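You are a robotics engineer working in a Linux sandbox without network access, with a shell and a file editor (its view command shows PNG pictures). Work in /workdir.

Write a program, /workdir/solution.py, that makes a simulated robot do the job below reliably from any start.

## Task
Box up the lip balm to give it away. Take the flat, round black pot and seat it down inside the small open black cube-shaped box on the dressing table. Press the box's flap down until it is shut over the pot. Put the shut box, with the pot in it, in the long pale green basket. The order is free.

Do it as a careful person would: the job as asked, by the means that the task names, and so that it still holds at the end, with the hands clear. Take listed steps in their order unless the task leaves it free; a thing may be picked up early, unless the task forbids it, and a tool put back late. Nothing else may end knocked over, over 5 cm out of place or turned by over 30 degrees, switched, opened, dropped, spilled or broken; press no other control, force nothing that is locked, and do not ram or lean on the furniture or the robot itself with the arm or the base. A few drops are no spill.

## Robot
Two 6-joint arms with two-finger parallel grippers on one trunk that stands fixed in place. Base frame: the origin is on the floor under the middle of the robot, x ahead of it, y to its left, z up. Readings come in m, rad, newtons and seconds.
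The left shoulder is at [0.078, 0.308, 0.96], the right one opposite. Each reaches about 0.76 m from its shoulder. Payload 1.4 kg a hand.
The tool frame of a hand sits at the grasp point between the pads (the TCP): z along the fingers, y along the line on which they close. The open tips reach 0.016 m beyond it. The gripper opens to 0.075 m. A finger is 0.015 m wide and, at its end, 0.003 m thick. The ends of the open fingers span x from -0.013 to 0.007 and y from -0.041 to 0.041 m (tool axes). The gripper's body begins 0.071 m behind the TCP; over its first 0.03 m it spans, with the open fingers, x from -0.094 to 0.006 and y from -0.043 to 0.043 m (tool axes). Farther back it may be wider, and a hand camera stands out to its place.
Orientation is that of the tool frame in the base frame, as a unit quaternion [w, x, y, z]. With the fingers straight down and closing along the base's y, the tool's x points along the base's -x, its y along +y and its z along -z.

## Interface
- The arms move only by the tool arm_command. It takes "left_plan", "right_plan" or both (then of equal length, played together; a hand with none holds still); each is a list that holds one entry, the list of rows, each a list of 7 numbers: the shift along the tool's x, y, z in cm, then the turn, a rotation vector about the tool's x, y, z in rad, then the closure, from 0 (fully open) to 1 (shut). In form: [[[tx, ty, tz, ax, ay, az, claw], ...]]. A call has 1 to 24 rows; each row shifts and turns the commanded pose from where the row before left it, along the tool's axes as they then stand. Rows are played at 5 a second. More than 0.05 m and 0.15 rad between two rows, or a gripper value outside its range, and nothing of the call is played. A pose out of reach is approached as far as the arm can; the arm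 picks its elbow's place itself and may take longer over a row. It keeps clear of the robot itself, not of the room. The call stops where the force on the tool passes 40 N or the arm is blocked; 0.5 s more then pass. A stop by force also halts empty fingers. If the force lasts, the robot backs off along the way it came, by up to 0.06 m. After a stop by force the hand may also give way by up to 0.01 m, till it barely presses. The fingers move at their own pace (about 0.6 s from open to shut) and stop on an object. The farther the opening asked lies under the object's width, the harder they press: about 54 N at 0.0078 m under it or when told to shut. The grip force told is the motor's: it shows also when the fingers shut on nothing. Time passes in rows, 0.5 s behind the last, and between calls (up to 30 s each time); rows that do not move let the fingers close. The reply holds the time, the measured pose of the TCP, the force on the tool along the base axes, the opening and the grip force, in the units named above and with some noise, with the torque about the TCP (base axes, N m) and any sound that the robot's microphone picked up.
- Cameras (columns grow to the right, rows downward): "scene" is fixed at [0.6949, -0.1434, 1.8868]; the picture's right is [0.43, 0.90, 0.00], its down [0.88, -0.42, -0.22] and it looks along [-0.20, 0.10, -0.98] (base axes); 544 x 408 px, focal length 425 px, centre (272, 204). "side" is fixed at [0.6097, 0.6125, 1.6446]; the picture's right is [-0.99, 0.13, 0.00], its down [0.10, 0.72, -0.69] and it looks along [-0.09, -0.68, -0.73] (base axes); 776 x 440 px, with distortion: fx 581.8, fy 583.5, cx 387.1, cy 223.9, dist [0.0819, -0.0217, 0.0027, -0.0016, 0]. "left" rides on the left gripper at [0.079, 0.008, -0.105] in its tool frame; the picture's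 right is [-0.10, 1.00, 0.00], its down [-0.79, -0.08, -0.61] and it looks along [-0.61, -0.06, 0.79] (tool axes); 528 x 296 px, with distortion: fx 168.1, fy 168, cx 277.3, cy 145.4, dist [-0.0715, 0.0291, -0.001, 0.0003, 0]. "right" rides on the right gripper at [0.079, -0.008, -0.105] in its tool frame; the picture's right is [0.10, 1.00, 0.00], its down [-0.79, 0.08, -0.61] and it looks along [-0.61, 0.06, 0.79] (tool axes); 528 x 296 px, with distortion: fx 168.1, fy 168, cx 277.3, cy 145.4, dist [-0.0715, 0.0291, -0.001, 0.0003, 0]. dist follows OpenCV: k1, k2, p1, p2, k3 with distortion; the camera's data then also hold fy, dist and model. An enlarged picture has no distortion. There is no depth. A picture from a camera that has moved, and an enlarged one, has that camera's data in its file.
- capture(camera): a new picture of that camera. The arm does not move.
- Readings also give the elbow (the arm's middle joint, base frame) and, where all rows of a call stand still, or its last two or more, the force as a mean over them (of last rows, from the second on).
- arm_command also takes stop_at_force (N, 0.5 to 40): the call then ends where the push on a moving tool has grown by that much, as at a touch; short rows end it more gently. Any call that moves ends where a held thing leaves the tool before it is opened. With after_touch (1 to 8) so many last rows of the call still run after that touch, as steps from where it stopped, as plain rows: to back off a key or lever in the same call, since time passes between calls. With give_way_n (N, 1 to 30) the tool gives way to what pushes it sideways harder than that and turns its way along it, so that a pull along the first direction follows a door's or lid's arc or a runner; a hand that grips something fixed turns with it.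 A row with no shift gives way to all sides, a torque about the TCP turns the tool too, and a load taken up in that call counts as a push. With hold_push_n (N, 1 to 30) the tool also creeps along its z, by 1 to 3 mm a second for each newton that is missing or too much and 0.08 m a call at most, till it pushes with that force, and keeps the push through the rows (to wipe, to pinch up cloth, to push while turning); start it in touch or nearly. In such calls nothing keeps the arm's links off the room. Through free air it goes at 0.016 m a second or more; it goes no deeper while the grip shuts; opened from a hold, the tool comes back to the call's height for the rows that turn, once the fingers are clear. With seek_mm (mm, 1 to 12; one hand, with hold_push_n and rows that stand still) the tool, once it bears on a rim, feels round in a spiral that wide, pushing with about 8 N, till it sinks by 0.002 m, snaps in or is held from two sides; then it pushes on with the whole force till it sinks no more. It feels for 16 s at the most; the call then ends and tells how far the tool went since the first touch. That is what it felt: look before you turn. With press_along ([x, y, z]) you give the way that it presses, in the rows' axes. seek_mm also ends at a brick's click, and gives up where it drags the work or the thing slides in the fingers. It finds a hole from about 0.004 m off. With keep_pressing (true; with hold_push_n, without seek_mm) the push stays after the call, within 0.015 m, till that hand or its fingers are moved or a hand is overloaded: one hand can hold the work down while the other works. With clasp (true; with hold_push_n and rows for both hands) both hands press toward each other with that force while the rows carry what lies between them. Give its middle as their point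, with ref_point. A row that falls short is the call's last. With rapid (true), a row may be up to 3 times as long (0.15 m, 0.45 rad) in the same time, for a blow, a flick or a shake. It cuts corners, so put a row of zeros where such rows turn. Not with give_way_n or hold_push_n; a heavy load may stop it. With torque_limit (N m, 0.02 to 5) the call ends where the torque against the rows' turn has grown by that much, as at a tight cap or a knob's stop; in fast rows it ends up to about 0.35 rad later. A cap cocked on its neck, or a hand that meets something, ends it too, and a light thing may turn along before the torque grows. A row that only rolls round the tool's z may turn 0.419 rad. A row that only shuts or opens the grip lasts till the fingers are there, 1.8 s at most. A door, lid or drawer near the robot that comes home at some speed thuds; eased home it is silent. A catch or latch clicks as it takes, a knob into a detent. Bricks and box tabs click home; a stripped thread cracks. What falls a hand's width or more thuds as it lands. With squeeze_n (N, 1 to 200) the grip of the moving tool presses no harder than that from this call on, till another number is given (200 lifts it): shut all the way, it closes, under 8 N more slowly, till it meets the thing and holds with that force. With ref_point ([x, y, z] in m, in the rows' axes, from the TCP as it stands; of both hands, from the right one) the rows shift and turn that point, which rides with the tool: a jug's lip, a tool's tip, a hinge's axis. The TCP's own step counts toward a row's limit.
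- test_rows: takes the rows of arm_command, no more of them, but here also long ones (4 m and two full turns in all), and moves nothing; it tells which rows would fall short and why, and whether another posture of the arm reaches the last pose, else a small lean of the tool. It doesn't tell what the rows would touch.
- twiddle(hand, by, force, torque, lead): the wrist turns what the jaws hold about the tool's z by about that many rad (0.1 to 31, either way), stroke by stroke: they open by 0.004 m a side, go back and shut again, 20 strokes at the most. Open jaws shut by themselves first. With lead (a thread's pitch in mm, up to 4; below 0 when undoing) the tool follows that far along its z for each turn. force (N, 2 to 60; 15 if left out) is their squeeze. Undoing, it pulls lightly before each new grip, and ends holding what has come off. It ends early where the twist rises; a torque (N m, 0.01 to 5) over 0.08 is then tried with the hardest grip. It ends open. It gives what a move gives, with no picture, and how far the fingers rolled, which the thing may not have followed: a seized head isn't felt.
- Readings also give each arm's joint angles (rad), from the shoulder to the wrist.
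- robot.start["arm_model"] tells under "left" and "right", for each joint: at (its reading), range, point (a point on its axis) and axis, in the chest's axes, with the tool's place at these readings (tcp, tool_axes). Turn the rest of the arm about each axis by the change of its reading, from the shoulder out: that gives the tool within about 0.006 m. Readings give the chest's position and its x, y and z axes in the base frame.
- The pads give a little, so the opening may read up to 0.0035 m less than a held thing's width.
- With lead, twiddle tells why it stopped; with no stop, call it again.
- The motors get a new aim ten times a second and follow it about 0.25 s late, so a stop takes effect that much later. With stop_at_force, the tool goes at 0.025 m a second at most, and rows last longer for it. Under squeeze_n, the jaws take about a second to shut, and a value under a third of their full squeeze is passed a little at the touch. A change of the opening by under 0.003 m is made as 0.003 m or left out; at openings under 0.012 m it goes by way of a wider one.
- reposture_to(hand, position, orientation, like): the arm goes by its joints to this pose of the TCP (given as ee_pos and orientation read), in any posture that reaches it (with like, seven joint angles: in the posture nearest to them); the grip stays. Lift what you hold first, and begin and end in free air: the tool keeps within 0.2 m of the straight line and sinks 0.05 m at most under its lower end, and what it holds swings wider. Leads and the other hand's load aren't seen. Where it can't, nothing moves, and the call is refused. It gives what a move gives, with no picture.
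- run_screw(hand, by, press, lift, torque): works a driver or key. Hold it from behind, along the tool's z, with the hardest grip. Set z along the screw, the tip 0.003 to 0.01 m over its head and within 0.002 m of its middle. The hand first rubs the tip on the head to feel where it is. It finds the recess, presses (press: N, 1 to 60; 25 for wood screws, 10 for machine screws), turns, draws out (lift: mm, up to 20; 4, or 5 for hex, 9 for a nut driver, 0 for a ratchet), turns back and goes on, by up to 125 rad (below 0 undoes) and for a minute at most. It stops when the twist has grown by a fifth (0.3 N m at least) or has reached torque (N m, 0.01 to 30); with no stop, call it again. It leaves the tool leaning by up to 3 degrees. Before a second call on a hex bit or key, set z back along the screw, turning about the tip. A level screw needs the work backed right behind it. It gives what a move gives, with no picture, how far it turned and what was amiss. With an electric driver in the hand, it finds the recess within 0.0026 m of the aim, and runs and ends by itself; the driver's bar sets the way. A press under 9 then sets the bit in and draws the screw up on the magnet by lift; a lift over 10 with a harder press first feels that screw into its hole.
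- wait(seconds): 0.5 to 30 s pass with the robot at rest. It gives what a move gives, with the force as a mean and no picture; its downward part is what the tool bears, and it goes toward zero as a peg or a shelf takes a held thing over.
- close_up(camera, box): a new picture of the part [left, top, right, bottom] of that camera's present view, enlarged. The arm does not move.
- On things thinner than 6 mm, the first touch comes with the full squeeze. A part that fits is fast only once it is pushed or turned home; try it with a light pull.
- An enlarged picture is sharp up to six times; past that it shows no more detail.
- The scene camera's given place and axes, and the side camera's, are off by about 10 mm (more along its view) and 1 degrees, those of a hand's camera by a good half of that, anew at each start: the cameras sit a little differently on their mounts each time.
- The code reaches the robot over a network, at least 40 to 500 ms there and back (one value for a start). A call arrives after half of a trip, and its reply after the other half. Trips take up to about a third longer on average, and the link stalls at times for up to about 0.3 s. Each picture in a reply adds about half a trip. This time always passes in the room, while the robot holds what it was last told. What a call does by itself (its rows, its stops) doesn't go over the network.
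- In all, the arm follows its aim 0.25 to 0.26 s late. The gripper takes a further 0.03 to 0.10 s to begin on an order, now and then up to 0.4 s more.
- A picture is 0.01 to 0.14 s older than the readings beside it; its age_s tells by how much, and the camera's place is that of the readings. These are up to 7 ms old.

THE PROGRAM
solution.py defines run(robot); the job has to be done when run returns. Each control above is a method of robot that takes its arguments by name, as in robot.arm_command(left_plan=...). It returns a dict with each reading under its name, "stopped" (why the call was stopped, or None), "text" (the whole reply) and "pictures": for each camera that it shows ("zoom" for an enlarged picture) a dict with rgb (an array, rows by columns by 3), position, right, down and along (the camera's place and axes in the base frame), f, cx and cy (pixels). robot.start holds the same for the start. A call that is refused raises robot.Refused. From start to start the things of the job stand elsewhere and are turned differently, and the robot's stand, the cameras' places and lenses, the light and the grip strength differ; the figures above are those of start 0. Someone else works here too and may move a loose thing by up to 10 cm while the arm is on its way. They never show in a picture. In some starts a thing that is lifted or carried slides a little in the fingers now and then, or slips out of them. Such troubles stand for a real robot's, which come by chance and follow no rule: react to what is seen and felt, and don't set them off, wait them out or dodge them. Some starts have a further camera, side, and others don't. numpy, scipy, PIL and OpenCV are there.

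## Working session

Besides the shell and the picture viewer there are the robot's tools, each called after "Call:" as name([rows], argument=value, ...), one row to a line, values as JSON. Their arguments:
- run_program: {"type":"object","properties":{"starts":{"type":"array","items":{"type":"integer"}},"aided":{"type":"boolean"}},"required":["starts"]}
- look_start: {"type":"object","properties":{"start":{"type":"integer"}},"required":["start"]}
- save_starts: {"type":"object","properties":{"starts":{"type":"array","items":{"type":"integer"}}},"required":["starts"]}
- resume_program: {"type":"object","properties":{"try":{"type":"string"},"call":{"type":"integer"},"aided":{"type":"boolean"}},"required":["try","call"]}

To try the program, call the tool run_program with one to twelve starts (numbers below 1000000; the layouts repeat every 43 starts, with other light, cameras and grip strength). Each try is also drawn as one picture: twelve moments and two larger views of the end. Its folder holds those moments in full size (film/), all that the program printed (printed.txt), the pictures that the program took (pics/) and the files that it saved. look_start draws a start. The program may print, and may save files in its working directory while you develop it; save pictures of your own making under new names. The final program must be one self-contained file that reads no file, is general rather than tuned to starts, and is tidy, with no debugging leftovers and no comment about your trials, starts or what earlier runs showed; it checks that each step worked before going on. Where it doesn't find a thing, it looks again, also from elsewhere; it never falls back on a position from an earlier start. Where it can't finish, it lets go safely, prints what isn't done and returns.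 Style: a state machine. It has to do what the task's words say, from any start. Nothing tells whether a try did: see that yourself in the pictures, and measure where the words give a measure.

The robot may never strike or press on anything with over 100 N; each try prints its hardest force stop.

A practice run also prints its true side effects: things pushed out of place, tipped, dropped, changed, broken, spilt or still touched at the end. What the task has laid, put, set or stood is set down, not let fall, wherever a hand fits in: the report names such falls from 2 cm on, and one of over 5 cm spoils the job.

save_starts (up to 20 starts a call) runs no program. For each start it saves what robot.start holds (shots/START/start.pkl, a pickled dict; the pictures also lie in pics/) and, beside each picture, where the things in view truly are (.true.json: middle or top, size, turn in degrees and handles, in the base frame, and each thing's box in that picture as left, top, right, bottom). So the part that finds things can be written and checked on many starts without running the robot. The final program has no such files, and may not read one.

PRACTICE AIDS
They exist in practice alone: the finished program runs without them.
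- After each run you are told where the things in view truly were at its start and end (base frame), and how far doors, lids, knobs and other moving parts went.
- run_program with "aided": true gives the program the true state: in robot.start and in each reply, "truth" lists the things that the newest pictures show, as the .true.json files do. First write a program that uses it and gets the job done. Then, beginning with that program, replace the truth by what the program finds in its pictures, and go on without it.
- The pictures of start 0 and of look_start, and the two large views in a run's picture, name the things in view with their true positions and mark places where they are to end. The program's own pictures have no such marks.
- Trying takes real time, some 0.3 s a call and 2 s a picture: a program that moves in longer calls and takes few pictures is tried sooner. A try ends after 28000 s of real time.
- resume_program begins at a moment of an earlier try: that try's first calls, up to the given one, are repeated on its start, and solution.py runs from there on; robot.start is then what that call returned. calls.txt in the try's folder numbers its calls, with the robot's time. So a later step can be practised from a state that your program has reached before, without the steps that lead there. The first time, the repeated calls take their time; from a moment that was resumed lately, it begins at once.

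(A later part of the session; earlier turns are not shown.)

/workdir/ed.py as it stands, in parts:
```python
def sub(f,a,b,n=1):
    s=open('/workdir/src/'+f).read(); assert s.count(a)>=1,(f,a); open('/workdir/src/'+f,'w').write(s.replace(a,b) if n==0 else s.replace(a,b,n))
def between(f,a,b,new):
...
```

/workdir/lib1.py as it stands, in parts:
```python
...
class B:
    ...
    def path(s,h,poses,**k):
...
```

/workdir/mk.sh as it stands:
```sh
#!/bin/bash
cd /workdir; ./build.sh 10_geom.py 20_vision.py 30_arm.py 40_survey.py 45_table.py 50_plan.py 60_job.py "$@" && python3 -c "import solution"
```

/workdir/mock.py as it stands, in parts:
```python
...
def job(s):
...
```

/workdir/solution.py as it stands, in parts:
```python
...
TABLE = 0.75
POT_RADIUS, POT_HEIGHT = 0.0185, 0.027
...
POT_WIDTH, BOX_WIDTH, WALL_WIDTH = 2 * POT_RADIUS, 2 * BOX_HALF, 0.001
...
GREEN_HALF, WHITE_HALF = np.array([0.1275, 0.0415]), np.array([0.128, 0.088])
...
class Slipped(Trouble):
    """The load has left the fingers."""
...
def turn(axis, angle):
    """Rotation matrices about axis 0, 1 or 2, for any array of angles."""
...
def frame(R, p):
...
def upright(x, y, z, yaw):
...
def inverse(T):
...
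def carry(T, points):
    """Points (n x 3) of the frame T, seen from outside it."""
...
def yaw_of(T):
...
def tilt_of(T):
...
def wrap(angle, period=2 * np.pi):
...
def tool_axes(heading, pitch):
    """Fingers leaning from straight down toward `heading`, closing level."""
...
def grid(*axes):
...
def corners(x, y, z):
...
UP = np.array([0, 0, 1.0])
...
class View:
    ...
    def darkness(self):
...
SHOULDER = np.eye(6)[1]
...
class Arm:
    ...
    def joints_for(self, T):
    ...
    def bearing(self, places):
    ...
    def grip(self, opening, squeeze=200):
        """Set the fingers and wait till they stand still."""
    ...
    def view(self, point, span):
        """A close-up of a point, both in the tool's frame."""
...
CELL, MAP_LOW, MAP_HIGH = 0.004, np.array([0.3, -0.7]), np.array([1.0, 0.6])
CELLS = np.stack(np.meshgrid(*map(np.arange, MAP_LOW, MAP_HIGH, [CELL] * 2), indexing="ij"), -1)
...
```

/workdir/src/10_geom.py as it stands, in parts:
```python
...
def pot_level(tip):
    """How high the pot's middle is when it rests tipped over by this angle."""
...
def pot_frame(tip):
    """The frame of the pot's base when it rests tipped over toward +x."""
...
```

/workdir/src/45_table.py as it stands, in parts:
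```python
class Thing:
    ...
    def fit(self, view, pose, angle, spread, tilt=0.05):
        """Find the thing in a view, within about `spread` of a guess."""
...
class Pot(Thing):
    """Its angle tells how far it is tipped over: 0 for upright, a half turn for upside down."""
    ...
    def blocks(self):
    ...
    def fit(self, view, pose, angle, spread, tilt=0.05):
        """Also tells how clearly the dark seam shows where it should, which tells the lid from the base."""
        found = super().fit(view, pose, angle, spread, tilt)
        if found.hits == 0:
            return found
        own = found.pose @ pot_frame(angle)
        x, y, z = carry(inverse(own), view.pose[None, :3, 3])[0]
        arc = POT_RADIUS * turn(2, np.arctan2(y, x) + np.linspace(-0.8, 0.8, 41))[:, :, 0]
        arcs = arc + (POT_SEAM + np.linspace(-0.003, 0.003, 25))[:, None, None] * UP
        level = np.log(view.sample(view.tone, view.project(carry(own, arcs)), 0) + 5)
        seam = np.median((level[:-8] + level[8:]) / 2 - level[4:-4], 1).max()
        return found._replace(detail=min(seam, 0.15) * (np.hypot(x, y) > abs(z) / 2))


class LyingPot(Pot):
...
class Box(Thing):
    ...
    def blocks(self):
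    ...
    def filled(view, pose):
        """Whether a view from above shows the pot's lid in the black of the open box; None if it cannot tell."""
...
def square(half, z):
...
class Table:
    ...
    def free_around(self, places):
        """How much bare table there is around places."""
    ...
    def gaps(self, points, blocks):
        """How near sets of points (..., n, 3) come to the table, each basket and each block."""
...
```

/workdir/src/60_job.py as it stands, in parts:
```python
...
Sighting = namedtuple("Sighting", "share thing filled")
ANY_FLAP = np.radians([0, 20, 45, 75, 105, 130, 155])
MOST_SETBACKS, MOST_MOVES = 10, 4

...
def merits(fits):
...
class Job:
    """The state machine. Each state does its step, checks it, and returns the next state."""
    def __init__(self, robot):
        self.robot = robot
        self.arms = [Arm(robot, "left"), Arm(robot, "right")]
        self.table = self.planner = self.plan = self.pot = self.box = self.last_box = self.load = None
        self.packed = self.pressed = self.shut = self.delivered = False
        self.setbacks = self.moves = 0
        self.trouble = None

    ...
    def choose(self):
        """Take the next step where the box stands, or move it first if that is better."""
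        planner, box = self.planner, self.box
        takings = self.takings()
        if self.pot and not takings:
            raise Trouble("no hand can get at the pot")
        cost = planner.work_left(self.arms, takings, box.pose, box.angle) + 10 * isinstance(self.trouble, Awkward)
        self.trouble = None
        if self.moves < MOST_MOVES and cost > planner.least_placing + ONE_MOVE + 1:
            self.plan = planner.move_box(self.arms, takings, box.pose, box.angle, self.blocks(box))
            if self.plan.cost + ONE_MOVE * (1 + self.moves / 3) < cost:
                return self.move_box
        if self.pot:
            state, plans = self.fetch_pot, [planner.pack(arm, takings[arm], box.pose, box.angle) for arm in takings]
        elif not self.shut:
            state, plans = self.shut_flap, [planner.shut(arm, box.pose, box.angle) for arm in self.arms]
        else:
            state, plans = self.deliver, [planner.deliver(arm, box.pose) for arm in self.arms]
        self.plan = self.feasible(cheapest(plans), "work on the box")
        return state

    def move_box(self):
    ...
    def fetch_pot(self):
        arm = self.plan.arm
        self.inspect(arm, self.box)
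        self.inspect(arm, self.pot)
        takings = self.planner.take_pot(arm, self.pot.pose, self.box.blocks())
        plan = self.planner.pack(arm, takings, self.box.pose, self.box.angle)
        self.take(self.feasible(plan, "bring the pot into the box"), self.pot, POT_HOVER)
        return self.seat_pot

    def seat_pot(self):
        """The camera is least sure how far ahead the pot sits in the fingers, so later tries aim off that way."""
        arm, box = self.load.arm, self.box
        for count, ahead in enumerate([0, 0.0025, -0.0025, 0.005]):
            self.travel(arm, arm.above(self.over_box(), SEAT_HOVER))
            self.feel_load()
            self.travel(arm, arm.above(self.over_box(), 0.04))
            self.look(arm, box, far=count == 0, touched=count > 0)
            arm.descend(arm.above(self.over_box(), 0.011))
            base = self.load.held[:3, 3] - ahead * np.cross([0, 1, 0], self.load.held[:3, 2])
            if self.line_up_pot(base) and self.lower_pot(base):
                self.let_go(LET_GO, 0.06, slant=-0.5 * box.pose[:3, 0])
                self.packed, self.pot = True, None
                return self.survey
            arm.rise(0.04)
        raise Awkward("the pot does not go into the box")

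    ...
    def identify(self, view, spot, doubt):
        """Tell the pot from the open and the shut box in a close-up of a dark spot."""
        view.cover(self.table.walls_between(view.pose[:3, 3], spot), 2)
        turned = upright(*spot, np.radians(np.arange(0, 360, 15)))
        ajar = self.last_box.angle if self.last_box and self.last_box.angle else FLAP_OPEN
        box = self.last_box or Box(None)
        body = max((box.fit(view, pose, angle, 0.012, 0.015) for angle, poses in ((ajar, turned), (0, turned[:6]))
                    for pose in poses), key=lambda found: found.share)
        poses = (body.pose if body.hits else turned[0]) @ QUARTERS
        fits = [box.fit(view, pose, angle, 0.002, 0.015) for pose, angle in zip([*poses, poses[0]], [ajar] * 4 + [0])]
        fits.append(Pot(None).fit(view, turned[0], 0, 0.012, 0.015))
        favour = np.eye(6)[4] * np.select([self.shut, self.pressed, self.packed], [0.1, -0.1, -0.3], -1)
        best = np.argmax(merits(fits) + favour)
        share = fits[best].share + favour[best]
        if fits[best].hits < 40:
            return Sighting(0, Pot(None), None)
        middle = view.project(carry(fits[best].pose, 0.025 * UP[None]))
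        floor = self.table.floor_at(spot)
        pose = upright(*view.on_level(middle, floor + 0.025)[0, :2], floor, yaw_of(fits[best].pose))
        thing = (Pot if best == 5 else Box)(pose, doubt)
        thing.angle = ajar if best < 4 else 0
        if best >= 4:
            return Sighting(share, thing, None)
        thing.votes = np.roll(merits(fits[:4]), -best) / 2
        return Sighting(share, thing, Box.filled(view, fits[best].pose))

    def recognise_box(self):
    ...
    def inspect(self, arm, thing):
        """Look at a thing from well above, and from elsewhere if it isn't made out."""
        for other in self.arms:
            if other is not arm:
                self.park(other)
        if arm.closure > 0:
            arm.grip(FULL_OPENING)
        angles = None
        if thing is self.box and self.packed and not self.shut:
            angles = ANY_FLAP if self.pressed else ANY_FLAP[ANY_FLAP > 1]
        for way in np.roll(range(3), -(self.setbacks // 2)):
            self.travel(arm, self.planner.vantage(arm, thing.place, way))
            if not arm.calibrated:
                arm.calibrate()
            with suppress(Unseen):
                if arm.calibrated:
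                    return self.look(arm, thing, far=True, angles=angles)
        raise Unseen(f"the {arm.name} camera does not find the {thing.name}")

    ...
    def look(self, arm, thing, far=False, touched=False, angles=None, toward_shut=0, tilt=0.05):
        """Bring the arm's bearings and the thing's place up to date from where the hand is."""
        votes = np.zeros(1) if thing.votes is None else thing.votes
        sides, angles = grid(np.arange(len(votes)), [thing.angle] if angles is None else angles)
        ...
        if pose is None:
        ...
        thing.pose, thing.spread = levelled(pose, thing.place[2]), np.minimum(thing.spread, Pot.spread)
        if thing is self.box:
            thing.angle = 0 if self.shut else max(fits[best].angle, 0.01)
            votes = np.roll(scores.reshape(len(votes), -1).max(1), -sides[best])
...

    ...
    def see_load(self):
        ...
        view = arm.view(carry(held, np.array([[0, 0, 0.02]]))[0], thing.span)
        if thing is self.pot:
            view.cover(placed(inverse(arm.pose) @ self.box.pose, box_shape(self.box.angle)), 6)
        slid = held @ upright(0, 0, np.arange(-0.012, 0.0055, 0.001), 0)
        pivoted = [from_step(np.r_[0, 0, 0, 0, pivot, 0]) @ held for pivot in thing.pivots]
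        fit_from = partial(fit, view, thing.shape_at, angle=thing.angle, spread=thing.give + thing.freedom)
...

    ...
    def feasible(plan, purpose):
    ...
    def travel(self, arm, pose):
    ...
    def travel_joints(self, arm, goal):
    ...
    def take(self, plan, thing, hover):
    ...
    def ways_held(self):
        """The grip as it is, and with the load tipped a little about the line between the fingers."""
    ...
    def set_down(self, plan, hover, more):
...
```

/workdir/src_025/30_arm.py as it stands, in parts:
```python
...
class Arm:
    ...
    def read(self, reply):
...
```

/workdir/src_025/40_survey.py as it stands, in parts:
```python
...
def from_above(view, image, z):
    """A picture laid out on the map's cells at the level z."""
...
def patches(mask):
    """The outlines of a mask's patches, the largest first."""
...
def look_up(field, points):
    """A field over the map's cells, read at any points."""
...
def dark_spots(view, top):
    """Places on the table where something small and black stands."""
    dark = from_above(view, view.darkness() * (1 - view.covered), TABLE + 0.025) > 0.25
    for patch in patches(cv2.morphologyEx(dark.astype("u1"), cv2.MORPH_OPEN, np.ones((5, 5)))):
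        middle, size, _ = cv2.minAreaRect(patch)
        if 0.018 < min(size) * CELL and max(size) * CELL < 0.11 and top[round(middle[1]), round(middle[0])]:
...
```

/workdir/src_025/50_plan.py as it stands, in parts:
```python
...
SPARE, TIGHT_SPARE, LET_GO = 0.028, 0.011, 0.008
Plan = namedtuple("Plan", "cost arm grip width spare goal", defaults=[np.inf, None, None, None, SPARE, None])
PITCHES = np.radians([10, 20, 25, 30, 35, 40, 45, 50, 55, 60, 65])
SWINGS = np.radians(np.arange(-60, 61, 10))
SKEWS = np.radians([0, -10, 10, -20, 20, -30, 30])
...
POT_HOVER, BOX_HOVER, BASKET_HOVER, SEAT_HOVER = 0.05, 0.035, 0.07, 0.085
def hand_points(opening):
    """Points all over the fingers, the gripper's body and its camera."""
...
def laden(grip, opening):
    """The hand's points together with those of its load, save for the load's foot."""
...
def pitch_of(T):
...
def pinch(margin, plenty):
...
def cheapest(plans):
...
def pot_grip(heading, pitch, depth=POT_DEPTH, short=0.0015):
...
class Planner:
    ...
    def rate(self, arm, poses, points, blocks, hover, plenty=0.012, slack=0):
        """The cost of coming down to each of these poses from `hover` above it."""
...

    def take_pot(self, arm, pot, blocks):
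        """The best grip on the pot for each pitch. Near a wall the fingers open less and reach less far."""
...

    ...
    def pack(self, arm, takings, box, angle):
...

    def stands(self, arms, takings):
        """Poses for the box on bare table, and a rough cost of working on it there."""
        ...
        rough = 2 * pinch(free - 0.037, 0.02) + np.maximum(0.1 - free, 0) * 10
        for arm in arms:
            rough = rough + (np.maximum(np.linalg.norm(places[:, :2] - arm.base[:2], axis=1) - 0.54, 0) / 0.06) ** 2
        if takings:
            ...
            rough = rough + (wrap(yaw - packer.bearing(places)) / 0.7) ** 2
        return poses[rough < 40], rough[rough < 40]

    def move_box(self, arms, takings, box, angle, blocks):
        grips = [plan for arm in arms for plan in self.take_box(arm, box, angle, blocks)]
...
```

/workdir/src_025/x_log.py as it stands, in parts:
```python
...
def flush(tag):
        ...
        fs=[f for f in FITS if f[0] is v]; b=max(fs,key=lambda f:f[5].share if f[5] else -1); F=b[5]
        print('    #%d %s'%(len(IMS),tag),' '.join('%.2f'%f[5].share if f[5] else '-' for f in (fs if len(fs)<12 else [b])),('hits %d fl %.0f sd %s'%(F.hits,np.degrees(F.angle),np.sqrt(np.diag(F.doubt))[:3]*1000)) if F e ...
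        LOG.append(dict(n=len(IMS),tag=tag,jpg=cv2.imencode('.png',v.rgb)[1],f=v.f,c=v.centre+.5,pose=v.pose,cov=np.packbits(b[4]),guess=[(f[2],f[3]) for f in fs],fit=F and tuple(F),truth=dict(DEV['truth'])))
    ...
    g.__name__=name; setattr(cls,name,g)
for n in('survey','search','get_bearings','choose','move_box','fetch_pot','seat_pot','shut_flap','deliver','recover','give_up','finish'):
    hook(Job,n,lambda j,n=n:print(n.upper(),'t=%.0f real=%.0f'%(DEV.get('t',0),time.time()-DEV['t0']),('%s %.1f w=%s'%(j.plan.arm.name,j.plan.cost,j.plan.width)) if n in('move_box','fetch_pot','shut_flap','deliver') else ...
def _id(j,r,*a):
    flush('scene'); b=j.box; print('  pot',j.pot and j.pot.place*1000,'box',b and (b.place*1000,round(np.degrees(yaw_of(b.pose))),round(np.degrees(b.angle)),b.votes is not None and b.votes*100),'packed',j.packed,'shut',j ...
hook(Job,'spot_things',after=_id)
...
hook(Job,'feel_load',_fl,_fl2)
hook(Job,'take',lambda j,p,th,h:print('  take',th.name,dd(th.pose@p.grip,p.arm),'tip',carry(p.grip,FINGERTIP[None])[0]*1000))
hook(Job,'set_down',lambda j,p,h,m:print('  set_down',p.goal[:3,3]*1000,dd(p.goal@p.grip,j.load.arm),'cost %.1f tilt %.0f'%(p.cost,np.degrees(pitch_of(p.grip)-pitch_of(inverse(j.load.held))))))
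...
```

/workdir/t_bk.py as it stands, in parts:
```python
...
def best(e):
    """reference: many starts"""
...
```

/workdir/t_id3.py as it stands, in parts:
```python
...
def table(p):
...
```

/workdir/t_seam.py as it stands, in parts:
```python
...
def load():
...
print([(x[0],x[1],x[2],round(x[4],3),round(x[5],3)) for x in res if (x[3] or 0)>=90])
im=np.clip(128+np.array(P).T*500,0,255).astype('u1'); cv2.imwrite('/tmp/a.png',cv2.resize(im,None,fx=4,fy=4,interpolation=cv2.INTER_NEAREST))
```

```bash
cd /workdir; cat > /tmp/e2.py <<'E'
import sys; sys.path.insert(0,'/workdir')
from ed import *
sub('45_table.py','detail=min(seam, 0.15) *','detail=min(2 * seam, 0.25) *')
between('40_survey.py','    dark = from_above(view, view.darkness() * (1','        middle, size','''    dark = (from_above(view, view.darkness() * (1 - view.covered), TABLE + 0.025) > 0.25).astype("u1")
    without_glints = cv2.morphologyEx(dark, cv2.MORPH_CLOSE, np.ones((3, 3)))
    for patch in patches(cv2.morphologyEx(without_glints, cv2.MORPH_OPEN, np.ones((5, 5)))):
''')
between('50_plan.py','    def take_pot(','    def seat_pot(','''    def take_pot(self, arm, pot, blocks, headings=None, width=POT_WIDTH):
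        """The best grip on the pot for each pitch. Near a wall the fingers open less and reach less far."""
        if headings is None:
            headings = arm.bearing(pot[:3, 3]) - yaw_of(pot) + np.radians(np.arange(-100, 101, 10))
        (heading, pitch), plans = grid(headings, PITCHES), []
        usual, shallow = pot_grip(heading, pitch), pot_grip(heading, pitch, 0.012, 0.004)
        ways = (usual, SPARE, 0, 0), (usual, TIGHT_SPARE, 0, 2), (shallow, TIGHT_SPARE, 0.003, 6)
        for grips, spare, slack, extra in ways:
            points = np.vstack([hand_points(width + spare), hand_points(width + spare / 3)])
            costs = self.rate(arm, pot @ grips, points, blocks, POT_HOVER, slack=slack)
            costs += ((pitch - 0.5) / 0.5) ** 2 + extra
            plans += [Plan(cost, arm, grip, width, spare) for cost, grip in zip(costs, grips)]
        return [cheapest(plans[first::len(PITCHES)]) for first in range(len(PITCHES))]

    def right_pot(self, arm, pot, box):
        """The grip on a fallen pot that lets it be set down best. On its side, it has four ways to be taken."""
        faces = [(face * np.pi / 2 + SKEWS[:3], POT_HEIGHT if face % 2 else POT_WIDTH) for face in range(4)]
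        ways = [way for kind in (faces if isinstance(pot, LyingPot) else [()])
                for way in self.take_pot(arm, pot.pose, box.blocks(), *kind)]
        return cheapest(self.lay_pot(way, pot, box) for way in ways if way.cost < np.inf)

    def lay_pot(self, way, pot, box):
        """Where to set a fallen pot down so nearly upright that it drops onto its base. Failing that, it is
        laid on its side with the lid to the back: it won't roll off the table so, and can be stood up next."""
        own = inverse(way.grip) @ pot_frame(pot.angle)
        places, cramp = self.bare_places()
        cramp = cramp + pinch(np.linalg.norm(places - box.place, axis=1) - 0.06, 0.04)
        spot, swing, pitch = grid(np.arange(len(places)), np.radians(np.arange(-90, 91, 15)), ANY_PITCH)
        R = tool_axes(way.arm.bearing(places[spot]) + swing, pitch)
        lid = R @ own[:3, 2]
        tip = np.arccos(np.clip(lid[:, 2], -1, 1))
        poses = frame(R, places[spot] + np.outer(pot_level(tip), UP) - R @ own[:3] @ [0, 0, POT_HEIGHT / 2, 1])
        lying = 10 + pinch(0.3 - abs(tip - np.pi / 2), 0.2) + 10 * lid[:, 1] ** 2 - 2 * lid[:, 0]
        cost = np.minimum(pinch(0.7 - tip, 0.4), lying) + cramp[spot]
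        cost[cost < 25] += self.rate(way.arm, poses[cost < 25], hand_points(way.width + SPARE), box.blocks(), BOX_HOVER)
        return way._replace(cost=way.cost + cost.min(), goal=poses[cost.argmin()] @ inverse(way.grip))

''')
sub('50_plan.py','''        cost[cost < 25] += self.rate(way.arm, poses[cost < 25], hand_points(way.width + SPARE), box.blocks(), BOX_HOVER)
''','''        some, cost = cost < 25, np.where(cost < 25, cost, np.inf)
        cost[some] += self.rate(way.arm, poses[some], hand_points(way.width + SPARE), box.blocks(), BOX_HOVER)
''')
sub('50_plan.py','SWINGS = ','ANY_PITCH = np.radians(np.arange(-10, 101, 5))\nSWINGS = ')
between('50_plan.py','    def stands(','        for arm in arms:\n            rough','''    def bare_places(self):
        """Places on bare table, and a cost for how cramped each is."""
        places = corners(np.arange(0.36, 0.75, 0.015), np.arange(-0.4, 0.4, 0.02), [TABLE])
        free = self.table.free_around(places)
        cramp = 2 * pinch(free - 0.037, 0.02) + np.maximum(0.1 - free, 0) * 10
        return places[cramp < 40], cramp[cramp < 40]

    def stands(self, arms, takings):
        """Poses for the box on bare table, and a rough cost of working on it there."""
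        places, cramp = self.bare_places()
        spot, yaw = grid(np.arange(len(places)), np.radians(np.arange(0, 360, 15)))
        places, rough = places[spot], cramp[spot]
''')
sub('50_plan.py','return poses[rough < 40], rough[rough < 40]','return upright(*places.T, yaw)[rough < 40], rough[rough < 40]')

sub('60_job.py','MOST_SETBACKS, MOST_MOVES = 10, 4','MOST_SETBACKS, MOST_MOVES, MOST_TURNS = 10, 4, 6')
sub('60_job.py','''        self.packed = self.pressed = self.shut = self.delivered = False
        self.setbacks = self.moves = 0''','''        self.handled = self.packed = self.pressed = self.shut = self.delivered = False
        self.setbacks = self.moves = self.turns = 0''')
sub('60_job.py','''        planner, box = self.planner, self.box
        takings = self.takings()
''','''        planner, box = self.planner, self.box
        if isinstance(self.pot, LyingPot):
            plans = [planner.right_pot(arm, self.pot, box) for arm in self.arms]
            self.plan = self.feasible(cheapest(plans), "right the pot")
            return self.fetch_pot
        takings = self.takings()
''')
sub('60_job.py','''        self.inspect(arm, self.pot)
        takings = self.planner.take_pot(arm, self.pot.pose, self.box.blocks())
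        plan = self.planner.pack(arm, takings, self.box.pose, self.box.angle)
        self.take(self.feasible(plan, "bring the pot into the box"), self.pot, POT_HOVER)
        return self.seat_pot
''','''        self.inspect(arm, self.pot)
        self.handled = True
        plan = self.planner.right_pot(arm, pot, box) if pot.angle and self.turns < MOST_TURNS else Plan()
        if plan.cost < np.inf or isinstance(pot, LyingPot):
            self.take(self.feasible(plan, "right the pot"), pot, POT_HOVER)
            return self.right_pot
        plan = self.planner.pack(arm, self.planner.take_pot(arm, pot.pose, box.blocks()), box.pose, box.angle)
        self.take(self.feasible(plan, "bring the pot into the box"), pot, POT_HOVER)
        return self.seat_pot

    def right_pot(self):
        """Set a pot that has fallen over down again, nearer to upright."""
        self.turns += 1
        plan = self.planner.lay_pot(self.ways_held()[0], self.pot, self.box)
        self.set_down(self.feasible(plan, "right the pot"), BOX_HOVER, SPARE)
        return self.survey
''')
sub('60_job.py','''        arm = self.plan.arm
        self.inspect(arm, self.box)
        self.inspect(arm, self.pot)
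''','''        arm, pot, box = self.plan.arm, self.pot, self.box
        self.inspect(arm, box)
        self.inspect(arm, pot)
''')
sub('60_job.py','''        fits.append(Pot(None).fit(view, turned[0], 0, 0.012, 0.015))
''','''        guesses = [(Pot, turned[0])] + [(LyingPot, pose) for pose in turned[:12] if self.handled and not self.packed]
        pots = [kind(None).fit(view, pose, kind.angle, 0.012, 0.015)._replace(detail=0) for kind, pose in guesses]
        fits.append(max(pots, key=lambda found: found.share))
''')
sub('60_job.py','''        thing = (Pot if best == 5 else Box)(pose, doubt)
        thing.angle = ajar if best < 4 else 0
        if best >= 4:
            return Sighting(share, thing, None)
        thing.votes = np.roll(merits(fits[:4]), -best) / 2
        return Sighting(share, thing, Box.filled(view, fits[best].pose))
''','''        if best == 5:
            return Sighting(share, (LyingPot if fits[best].angle > 1 else Pot)(pose, doubt), None)
        box = Box(pose, doubt)
        box.angle, box.votes = (0, None) if best == 4 else (ajar, np.roll(merits(fits[:4]), -best) / 2)
        return Sighting(share, box, None if best == 4 else Box.filled(view, fits[best].pose))
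''')
sub('60_job.py','''            angles = ANY_FLAP if self.pressed else ANY_FLAP[ANY_FLAP > 1]
''','''            angles = ANY_FLAP if self.pressed else ANY_FLAP[ANY_FLAP > 1]
        if thing is self.pot and self.handled:
            angles = thing.angle + np.array([0, np.pi])
''')
sub('60_job.py','''        if thing is self.box:
            thing.angle = 0 if self.shut''','''        if thing is self.pot:
            thing.angle = angles[best]
        if thing is self.box:
            thing.angle = 0 if self.shut''')
sub('x_log.py',"'fetch_pot','seat_pot','shut_flap','deliver','recover'","'fetch_pot','right_pot','seat_pot','shut_flap','deliver','recover'")
sub('x_log.py',"j.pot and j.pot.place*1000,'box'","j.pot and (j.pot.place*1000,round(np.degrees(j.pot.angle)),round(np.degrees(yaw_of(j.pot.pose)))),'box'")
sub('x_log.py',"print('  take',th.name,","print('  take',th.name,round(np.degrees(th.angle)),'cost %.1f w %.0f spare %.0f'%(p.cost,p.width*1000,p.spare*1000),")
sub('x_log.py',"' '.join('%.2f'%f[5].share if f[5]","' '.join('%.2f'%f[5].share if f[5]")
E
python3 /tmp/e2.py; cat > src/x_drop.py <<'E'
_seat=Job.seat_pot
def seat_pot(j):
    if DEV.get('dropped'): return _seat(j)
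    DEV['dropped']=1; print('DROP t=0')
    rng=np.random.default_rng(int(j.robot.start['pictures']['scene']['rgb'].sum())); arm=j.load.arm; W=j.table.others[0][0]; held=j.load.held
    spot=carry(W,np.array([[*(rng.uniform(-1,1,2)*[.085,.045]),0]]))[0]; want=rng.choice([1.1,1.1,1.5])
    for n in range(40000):
        p=spot+rng.normal(0,n*1e-6,3)*[1,1,0]+UP*(.05+n*2.5e-6)
        R=tool_axes(arm.bearing(p)+rng.uniform(-1,1),rng.uniform(0,1.6))@turn(2,rng.uniform(-1.8,1.8)); T=frame(R,p)
        if tilt_of(T@held)<want or arm.joints_for(T)[1]<.005: continue
        if j.table.gaps(carry(T,np.vstack([hand_points(.06),laden(inverse(held),.04)])),j.box.blocks()).min()>.012: break
    print('  drop at',p*1000,'tilt %.0f'%np.degrees(tilt_of(T@held)))
    up=arm.joints_for(T)[0]-SHOULDER*.15; j.travel_joints(arm,up); j.travel(arm,T); arm.grip(.06); j.load=None; j.travel_joints(arm,up-SHOULDER*.05)
    raise Slipped('dev drop')
Job.seat_pot=seat_pot
E
./mk.sh; cat > t_ly2.py <<'E'
import sys,mock,numpy as np,time
from solution import *
from multiprocessing import Pool
R,H=POT_RADIUS,POT_HEIGHT
def one(s):
    j=mock.job(s); rng=np.random.default_rng(s); pl=j.planner; W=j.table.others[0][0]; out=[]
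    mv=pl.move_box(j.arms,j.takings(),j.box.pose,j.box.angle,j.blocks(j.box))
    if mv.cost<np.inf: j.box.pose=mv.goal
    for n in range(int(sys.argv[1])):
        yaw=rng.uniform(0,2*np.pi); ext=abs(np.array([np.cos(yaw),np.sin(yaw)]))*H/2+abs(np.array([np.sin(yaw),np.cos(yaw)]))*R
        lim=WHITE_HALF-.010-ext; p=rng.uniform(-1,1,2)*lim; wall=rng.random()<.6
        if n==0: pot=Pot(W@upright(*p*.8,.002,0)); pot.angle=np.pi
        else:
            if wall: d=np.array([-np.sin(yaw),np.cos(yaw)])*rng.choice([-1,1]); p=p+d*np.min((np.sign(d)*lim-p)/d)
            pot=LyingPot(W@upright(*p,.002,yaw))
        seq=[]
        for k in range(5):
            t=time.process_time(); q=cheapest(pl.right_pot(a,pot,j.box) for a in j.arms); t=time.process_time()-t
            if q.cost==np.inf: seq.append('NONE'); break
            own=q.goal@pot_frame(pot.angle); tip=np.degrees(tilt_of(own)); T=q.goal@q.grip
            seq.append('%s%d p%d>%d sw%d tip%d c%.0f (%.0fs)'%(q.arm.name[0],q.width*1000,np.degrees(pitch_of(q.grip)),np.degrees(pitch_of(T)),np.degrees(wrap(yaw_of(T)+np.pi-q.arm.bearing(T[:3,3]))),tip,q.cost,t))
            if tip<45: break
            pot=LyingPot(upright(*carry(own,np.array([[0,0,H/2]]))[0,:2],TABLE,np.arctan2(own[1,2],own[0,2])))
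        print(s,'UD' if n==0 else 'wall' if wall else 'free',' | '.join(seq),flush=True)
if __name__=='__main__': Pool(2).map(one,range(1,43,7))
E
export OMP_NUM_THREADS=1 OPENBLAS_NUM_THREADS=1; time python3 t_ly2.py 5
```

```text
1 UD NONE
1 wall NONE
8 UD NONE
1 wall l27 p24>49 sw-75 tip94 c15 (4s) | l37 p19>89 sw-67 tip22 c1 (13s)
1 wall NONE
1 wall NONE
8 wall l27 p49>29 sw-60 tip90 c14 (6s) | l37 p19>89 sw14 tip22 c1 (23s)
8 wall l27 p19>29 sw-45 tip91 c14 (3s) | l37 p34>40 sw15 tip94 c13 (16s) | l37 p40>45 sw15 tip94 c13 (23s) | l37 p45>45 sw15 tip90 c13 (2s) | l37 p45>45 sw15 tip90 c13 (2s)
15 UD l37 p19>95 sw-133 tip105 c18 (1s) | r37 p24>84 sw45 tip31 c7 (66s)
8 wall l27 p45>29 sw-60 tip87 c15 (2s) | l37 p24>89 sw-74 tip26 c2 (22s)
15 wall l27 p34>49 sw-45 tip87 c16 (6s) | r37 p54>9 sw59 tip25 c4 (12s)
8 wall l27 p45>29 sw-60 tip90 c21 (7s) | l37 p40>45 sw15 tip94 c13 (21s) | l37 p45>45 sw15 tip90 c13 (2s) | l37 p45>45 sw15 tip90 c13 (2s) | l37 p45>45 sw15 tip90 c13 (2s)
22 UD NONE
22 free NONE
22 wall NONE
22 wall NONE
22 wall NONE
15 wall l27 p29>49 sw-45 tip86 c9 (7s) | r37 p34>40 sw-15 tip85 c8 (11s) | r37 p40>40 sw-15 tip90 c8 (11s) | r37 p40>40 sw-15 tip90 c8 (11s) | r37 p40>40 sw-15 tip90 c8 (11s)
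15 wall l37 p10>89 sw37 tip14 c10 (8s)
15 free l37 p24>89 sw121 tip26 c10 (13s)
29 UD l37 p19>100 sw-134 tip100 c14 (1s) | r37 p19>84 sw-45 tip26 c2 (65s)
29 wall l37 p49>9 sw74 tip30 c11 (5s)
29 free l37 p49>9 sw74 tip31 c4 (44s)
29 free l37 p24>89 sw-34 tip26 c2 (24s)
29 free l37 p29>89 sw50 tip31 c13 (10s)
36 UD l37 p10>89 sw51 tip100 c10 (1s) | r37 p10>84 sw-30 tip17 c1 (125s)
36 free l37 p19>89 sw99 tip22 c1 (32s)
36 wall l27 p49>49 sw-60 tip90 c11 (12s) | l37 p29>89 sw87 tip31 c2 (44s)
36 wall l27 p10>45 sw-30 tip84 c9 (8s) | r37 p10>84 sw-30 tip17 c1 (143s)
Still running in the background as job /tmp/bash_jobs.1000/099d50737ff1 (pid 11086).
```

```bash
cd /workdir; kill -- -$(cat /tmp/bash_jobs.1000/099d50737ff1/pid); cat > t_bare.py <<'E'
import mock,numpy as np,cv2
from solution import *
ims=[]
for s in (1,22,8,15,20,36,3,5,11,30):
    j=mock.job(s); t=j.table; free=t.free_around(np.dstack([CELLS,CELLS[...,0]*0]))
    im=np.dstack([(free>0)*90+(free>.028)*60+(free>.039)*100]*3).astype('u1'); im[t.inward<0]=(90,0,0)
    mv=j.planner.move_box(j.arms,j.takings(),j.box.pose,j.box.angle,j.blocks(j.box))
    for p,c in((j.box.place,(0,0,255)),(j.pot.place,(0,255,0)))+(((mv.goal[:3,3],(255,0,255)),) if mv.goal is not None else ()):
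        cv2.circle(im,tuple(((p[:2]-MAP_LOW)/CELL).astype(int)[::-1].tolist()),5,c,-1)
    for a in j.arms: cv2.circle(im,tuple(((a.base[:2]-MAP_LOW)/CELL).astype(int)[::-1].tolist()),int(.56/CELL),(0,200,255),1)
    im=im[::-1,::-1].copy(); cv2.putText(im,str(s),(4,170),0,.5,(255,255,255),1); ims.append(im)
cv2.imwrite('/tmp/a.png',np.vstack([np.hstack(ims[k:k+5]) for k in (0,5)]))
E
export OMP_NUM_THREADS=1 OPENBLAS_NUM_THREADS=1; python3 t_bare.py
```

```text
bash: kill: (-11086) - No such process
```

View /tmp/a.png

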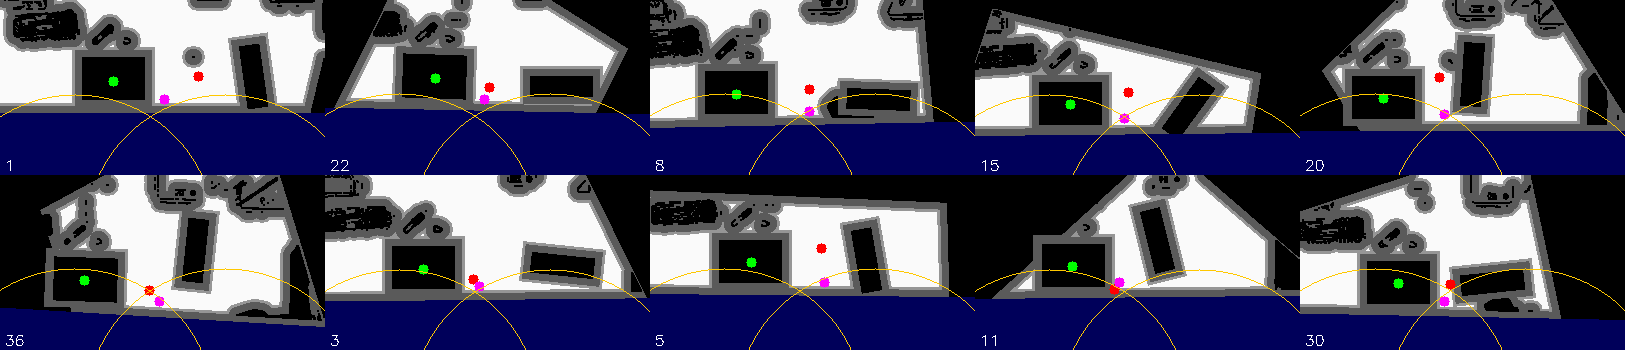

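```bash
cd /workdir; cat > /tmp/e3.py <<'E'
import sys; sys.path.insert(0,'/workdir')
from ed import *
old=open('/workdir/src_025/50_plan.py').read()
i=old.index('    def stands('); j=old.index('    def move_box(')
between('50_plan.py','    def bare_places(','    def move_box(',old[i:j])
between('50_plan.py','    def lay_pot(','    def seat_pot(','''    def lay_pot(self, way, pot, box):
        """Where to set a fallen pot down so nearly upright that it drops onto its base. Failing that, it is
        laid on its side so that it can be stood up next, and does not roll toward the table's edge."""
        places = corners(np.arange(0.4, 0.7, 0.02), np.arange(-0.5, 0.55, 0.03), [TABLE])
        cramp = pinch(self.table.gaps(places[:, None] + square(0.028, 0.015), box.blocks()), 0.012).sum(1)
        cramp += pinch(look_up(self.table.inward, places) - 0.035, 0.025)
        spot, swing, pitch = grid(np.flatnonzero(cramp < 10), np.radians(np.arange(-90, 91, 30)), ANY_PITCH)
        R = tool_axes(way.arm.bearing(places[spot]) + swing, pitch)
        own = inverse(way.grip) @ pot_frame(pot.angle)
        lid, middle = R @ own[:3, 2], R @ own[:3] @ [0, 0, POT_HEIGHT / 2, 1]
        tip = np.arccos(np.clip(lid[:, 2], -1, 1))
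        poses = frame(R, places[spot] + np.outer(pot_level(tip), UP) - middle)
        regrips = upright(*places[spot].T, np.arctan2(lid[:, 1], lid[:, 0])) @ pot_grip(0, 0.35)
        rate = partial(self.rate, way.arm, points=hand_points(way.width + SPARE), blocks=box.blocks(), hover=BOX_HOVER)
        cost, lying = pinch(0.7 - tip, 0.4) + cramp[spot], abs(tip - np.pi / 2) < 0.25
        cost[lying] = (10 + cramp[spot] + 20 * lid[:, 2] ** 2 + 6 * lid[:, 1] ** 2)[lying] + rate(regrips[lying])
        cost[cost < np.inf] += rate(poses[cost < np.inf])
        return way._replace(cost=way.cost + cost.min(), goal=poses[cost.argmin()] @ inverse(way.grip))

''')
sub('50_plan.py','np.arange(-10, 101, 5)','np.arange(-12, 101, 7)')
E
python3 /tmp/e3.py; ./mk.sh; sed -i "s/'%s%d p%d>%d sw%d tip%d c%.0f (%.0fs)'%(/'%s%d p%d>%d sw%d tip%d c%.0f y%.2f (%.0fs)'%(/; s/tip,q.cost,t))/tip,q.cost,q.goal[1,3],t))/" t_ly2.py; export OMP_NUM_THREADS=1 OPENBLAS_NUM_THREADS=1; time timeout 500 python3 t_ly2.py 5 | sort -n
```

```text
1 UD NONE
1 wall NONE
1 wall NONE
1 wall NONE
1 wall l27 p24>50 sw-60 tip94 c16 y0.33 (1s) | l37 p19>86 sw0 tip25 c1 y0.46 (3s)
8 UD NONE
8 wall l27 p19>22 sw60 tip90 c13 y0.49 (1s) | l37 p19>86 sw30 tip25 c1 y0.07 (5s)
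8 wall l27 p45>29 sw-60 tip87 c19 y0.07 (1s) | l37 p19>86 sw30 tip25 c2 y0.07 (5s)
8 wall l27 p45>29 sw60 tip90 c19 y0.52 (2s) | l37 p19>86 sw30 tip25 c1 y0.07 (5s)
8 wall l27 p49>29 sw-60 tip90 c16 y0.08 (1s) | l37 p24>86 sw30 tip29 c2 y0.07 (4s)
15 UD l37 p65>11 sw-88 tip103 c32 y0.53 (1s) | l37 p10>78 sw0 tip23 c2 y0.53 (14s)
15 free l37 p19>86 sw-61 tip25 c11 y0.51 (8s)
15 wall l27 p29>29 sw-60 tip90 c11 y0.16 (5s) | l37 p19>86 sw-60 tip25 c2 y0.51 (11s)
15 wall l27 p34>29 sw60 tip90 c12 y0.49 (4s) | l37 p19>86 sw-60 tip25 c2 y0.51 (10s)
15 wall l37 p54>11 sw59 tip24 c6 y0.38 (4s)
22 UD NONE
22 free NONE
22 wall NONE
22 wall NONE
22 wall NONE
29 UD l37 p10>86 sw-30 tip104 c19 y0.52 (1s) | l37 p19>86 sw30 tip25 c1 y-0.17 (11s)
29 free l37 p24>86 sw30 tip30 c2 y-0.17 (12s)
29 free l37 p34>92 sw-118 tip33 c15 y-0.11 (5s)
29 free l37 p49>11 sw59 tip29 c3 y0.35 (17s)
29 wall l37 p49>11 sw59 tip27 c11 y0.35 (1s)
36 UD l37 p10>86 sw30 tip104 c13 y0.04 (1s) | l37 p19>86 sw30 tip25 c1 y-0.27 (20s)
36 free l37 p19>86 sw30 tip24 c3 y-0.27 (8s)
36 free l37 p19>86 sw30 tip25 c1 y-0.27 (8s)
36 wall l27 p10>16 sw-59 tip88 c12 y0.07 (2s) | l37 p19>86 sw30 tip25 c1 y-0.27 (20s)
36 wall l27 p49>29 sw-60 tip86 c13 y0.05 (2s) | r37 p19>86 sw-30 tip24 c1 y0.07 (23s)
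real	2m55.598s
user	4m16.533s
sys	0m18.536s
```

```bash
cd /workdir; cat > t_ly3.py <<'E'
import sys,mock,numpy as np,time
from solution import *
for s in (1,22):
    j=mock.job(s); pl=j.planner; W=j.table.others[0][0]; a=j.arms[0]
    mv=pl.move_box(j.arms,j.takings(),j.box.pose,j.box.angle,j.blocks(j.box))
    if mv.cost<np.inf: j.box.pose=mv.goal
    print(s,W[:2,3],a.error[6:8],'edge',[round(float(np.arange(.4,.7,.002)[np.argmax(look_up(j.table.inward,corners(np.arange(.4,.7,.002),[y],[0]))>0)]),3) for y in(0,.45)])
    for yaw in (0,.8,1.57,2.4,3.14):
        pot=LyingPot(upright(*W[:2,3],.752,yaw)); out=[]
        for face in range(4):
            for w in pl.take_pot(a,pot.pose,j.box.blocks(),face*np.pi/2+SKEWS[:3],POT_HEIGHT if face%2 else POT_WIDTH):
                if w.cost<np.inf: out.append('f%d p%d %.0f>%.0f'%(face,round(np.degrees(pitch_of(w.grip))),w.cost,pl.lay_pot(w,pot,j.box).cost))
        print('  ',yaw,out)
    for p in(.35,.45,.55):
        P=corners(np.arange(0.4, 0.7, 0.02), np.arange(-0.5, 0.55, 0.03), [TABLE]); c=pinch(j.table.gaps(P[:,None]+square(.028,.015),j.box.blocks()),.012).sum(1)+pinch(look_up(j.table.inward,P)-.035,.025)
        P=P[c<10]; r=pl.rate(a,upright(*P.T,a.bearing(P))@pot_grip(0,p),hand_points(.065),j.box.blocks(),.035); print('  regrip',p,P[r<10][:,:2].round(2).tolist())
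E
export OMP_NUM_THREADS=1; python3 t_ly3.py
```

```text
1 [0.684 0.144] [-0.004 -0.004] edge [0.546, 0.546]
   0 ['f0 p40 0>9', 'f0 p45 0>11', 'f0 p50 1>11', 'f0 p55 1>11', 'f0 p60 4>14', 'f0 p65 12>22']
   0.8 ['f0 p55 8>19', 'f0 p60 14>24', 'f3 p40 2>14', 'f3 p45 0>13', 'f3 p50 1>13', 'f3 p55 4>16', 'f3 p60 13>25']
   1.57 ['f3 p40 0>15', 'f3 p45 0>15', 'f3 p50 1>15', 'f3 p55 1>14', 'f3 p60 4>17', 'f3 p65 12>25']
   2.4 ['f2 p40 1>inf', 'f2 p45 0>inf', 'f2 p50 1>inf', 'f2 p55 4>inf', 'f2 p60 13>inf', 'f3 p60 14>28']
   3.14 ['f2 p40 0>inf', 'f2 p45 0>inf', 'f2 p50 1>inf', 'f2 p55 1>inf', 'f2 p60 4>inf', 'f2 p65 12>inf']
  regrip 0.35 [[0.6, 0.34], [0.6, 0.37], [0.6, 0.4], [0.6, 0.43], [0.6, 0.46], [0.62, 0.34], [0.62, 0.37]]
  regrip 0.45 [[0.6, 0.34], [0.6, 0.37], [0.6, 0.4], [0.6, 0.43], [0.6, 0.46], [0.6, 0.49], [0.6, 0.52], [0.62, 0.34], [0.62, 0.37], [0.62, 0.4], [0.62, 0.43], [0.62, 0.46], [0.64, 0.19], [0.64, 0.34], [0.64, 0.37], [0.64, 0.4]]
  regrip 0.55 [[0.6, 0.34], [0.6, 0.37], [0.6, 0.4], [0.6, 0.43], [0.6, 0.46], [0.6, 0.49], [0.6, 0.52], [0.62, 0.34], [0.62, 0.37], [0.62, 0.4], [0.62, 0.43], [0.62, 0.46], [0.62, 0.49], [0.62, 0.52], [0.64, 0.16], [0.64, 0.19], [0.64, 0.34], [0.64, 0.37], [0.64, 0.4], [0.64, 0.43], [0.64, 0.46], [0.64, 0.49], [0.66, 0.16], [0.66, 0.19], [0.66, 0.34], [0.66, 0.37], [0.66, 0.4], [0.66, 0.43]]
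22 [0.692 0.16 ] [0.008 0.006] edge [0.556, 0.566]
   0 ['f0 p40 0>9', 'f0 p45 0>11', 'f0 p50 1>11', 'f0 p55 1>12', 'f0 p60 3>14']
   0.8 ['f0 p55 5>15', 'f0 p60 14>24', 'f3 p40 0>13', 'f3 p45 0>13', 'f3 p50 1>13', 'f3 p55 4>16', 'f3 p60 13>25']
   1.57 ['f3 p40 0>15', 'f3 p45 0>15', 'f3 p50 1>16', 'f3 p55 1>16', 'f3 p60 3>17']
   2.4 ['f2 p40 0>inf', 'f2 p45 0>inf', 'f2 p50 1>inf', 'f2 p55 4>inf', 'f2 p60 13>inf', 'f3 p55 6>21', 'f3 p60 14>29']
   3.14 ['f2 p40 0>inf', 'f2 p45 0>inf', 'f2 p50 1>inf', 'f2 p55 1>inf', 'f2 p60 3>inf']
  regrip 0.35 [[0.62, 0.34], [0.62, 0.37], [0.62, 0.4], [0.62, 0.43]]
  regrip 0.45 [[0.62, 0.34], [0.62, 0.37], [0.62, 0.4], [0.62, 0.43], [0.62, 0.46], [0.62, 0.49], [0.64, 0.37], [0.64, 0.4], [0.64, 0.43], [0.64, 0.46], [0.66, 0.34], [0.66, 0.37]]
  regrip 0.55 [[0.62, 0.34], [0.62, 0.37], [0.62, 0.4], [0.62, 0.43], [0.62, 0.46], [0.62, 0.49], [0.64, 0.37], [0.64, 0.4], [0.64, 0.43], [0.64, 0.46], [0.66, 0.13], [0.66, 0.16], [0.66, 0.19], [0.66, 0.22], [0.66, 0.37], [0.66, 0.4], [0.66, 0.43], [0.66, 0.46], [0.68, 0.22], [0.68, 0.34], [0.68, 0.37], [0.68, 0.4]]
```

```bash
cd /workdir; cat > /tmp/e4.py <<'E'
import sys; sys.path.insert(0,'/workdir')
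from ed import *
between('50_plan.py','        cost, lying = pinch(0.7','        cost[cost < np.inf] += rate','''        cost, lying = pinch(abs(tip - np.pi / 2) - 0.85, 0.4), abs(tip - np.pi / 2) < 0.25
        cost[tip > np.pi / 2] += 25 if isinstance(pot, LyingPot) else np.inf
        cost[lying] = 10 + lid[lying] ** 2 @ [0, 6, 20] + rate(regrips[lying])
        cost += cramp[spot]
''')
sub('50_plan.py','''        laid on its side so that it can be stood up next, and does not roll toward the table's edge."""''','''        laid on its side, where it can be stood up next and won't roll toward the edge; or else on its lid."""''')
E
python3 /tmp/e4.py; ./mk.sh x_log.py x_drop.py
```

```text
(no output)
```

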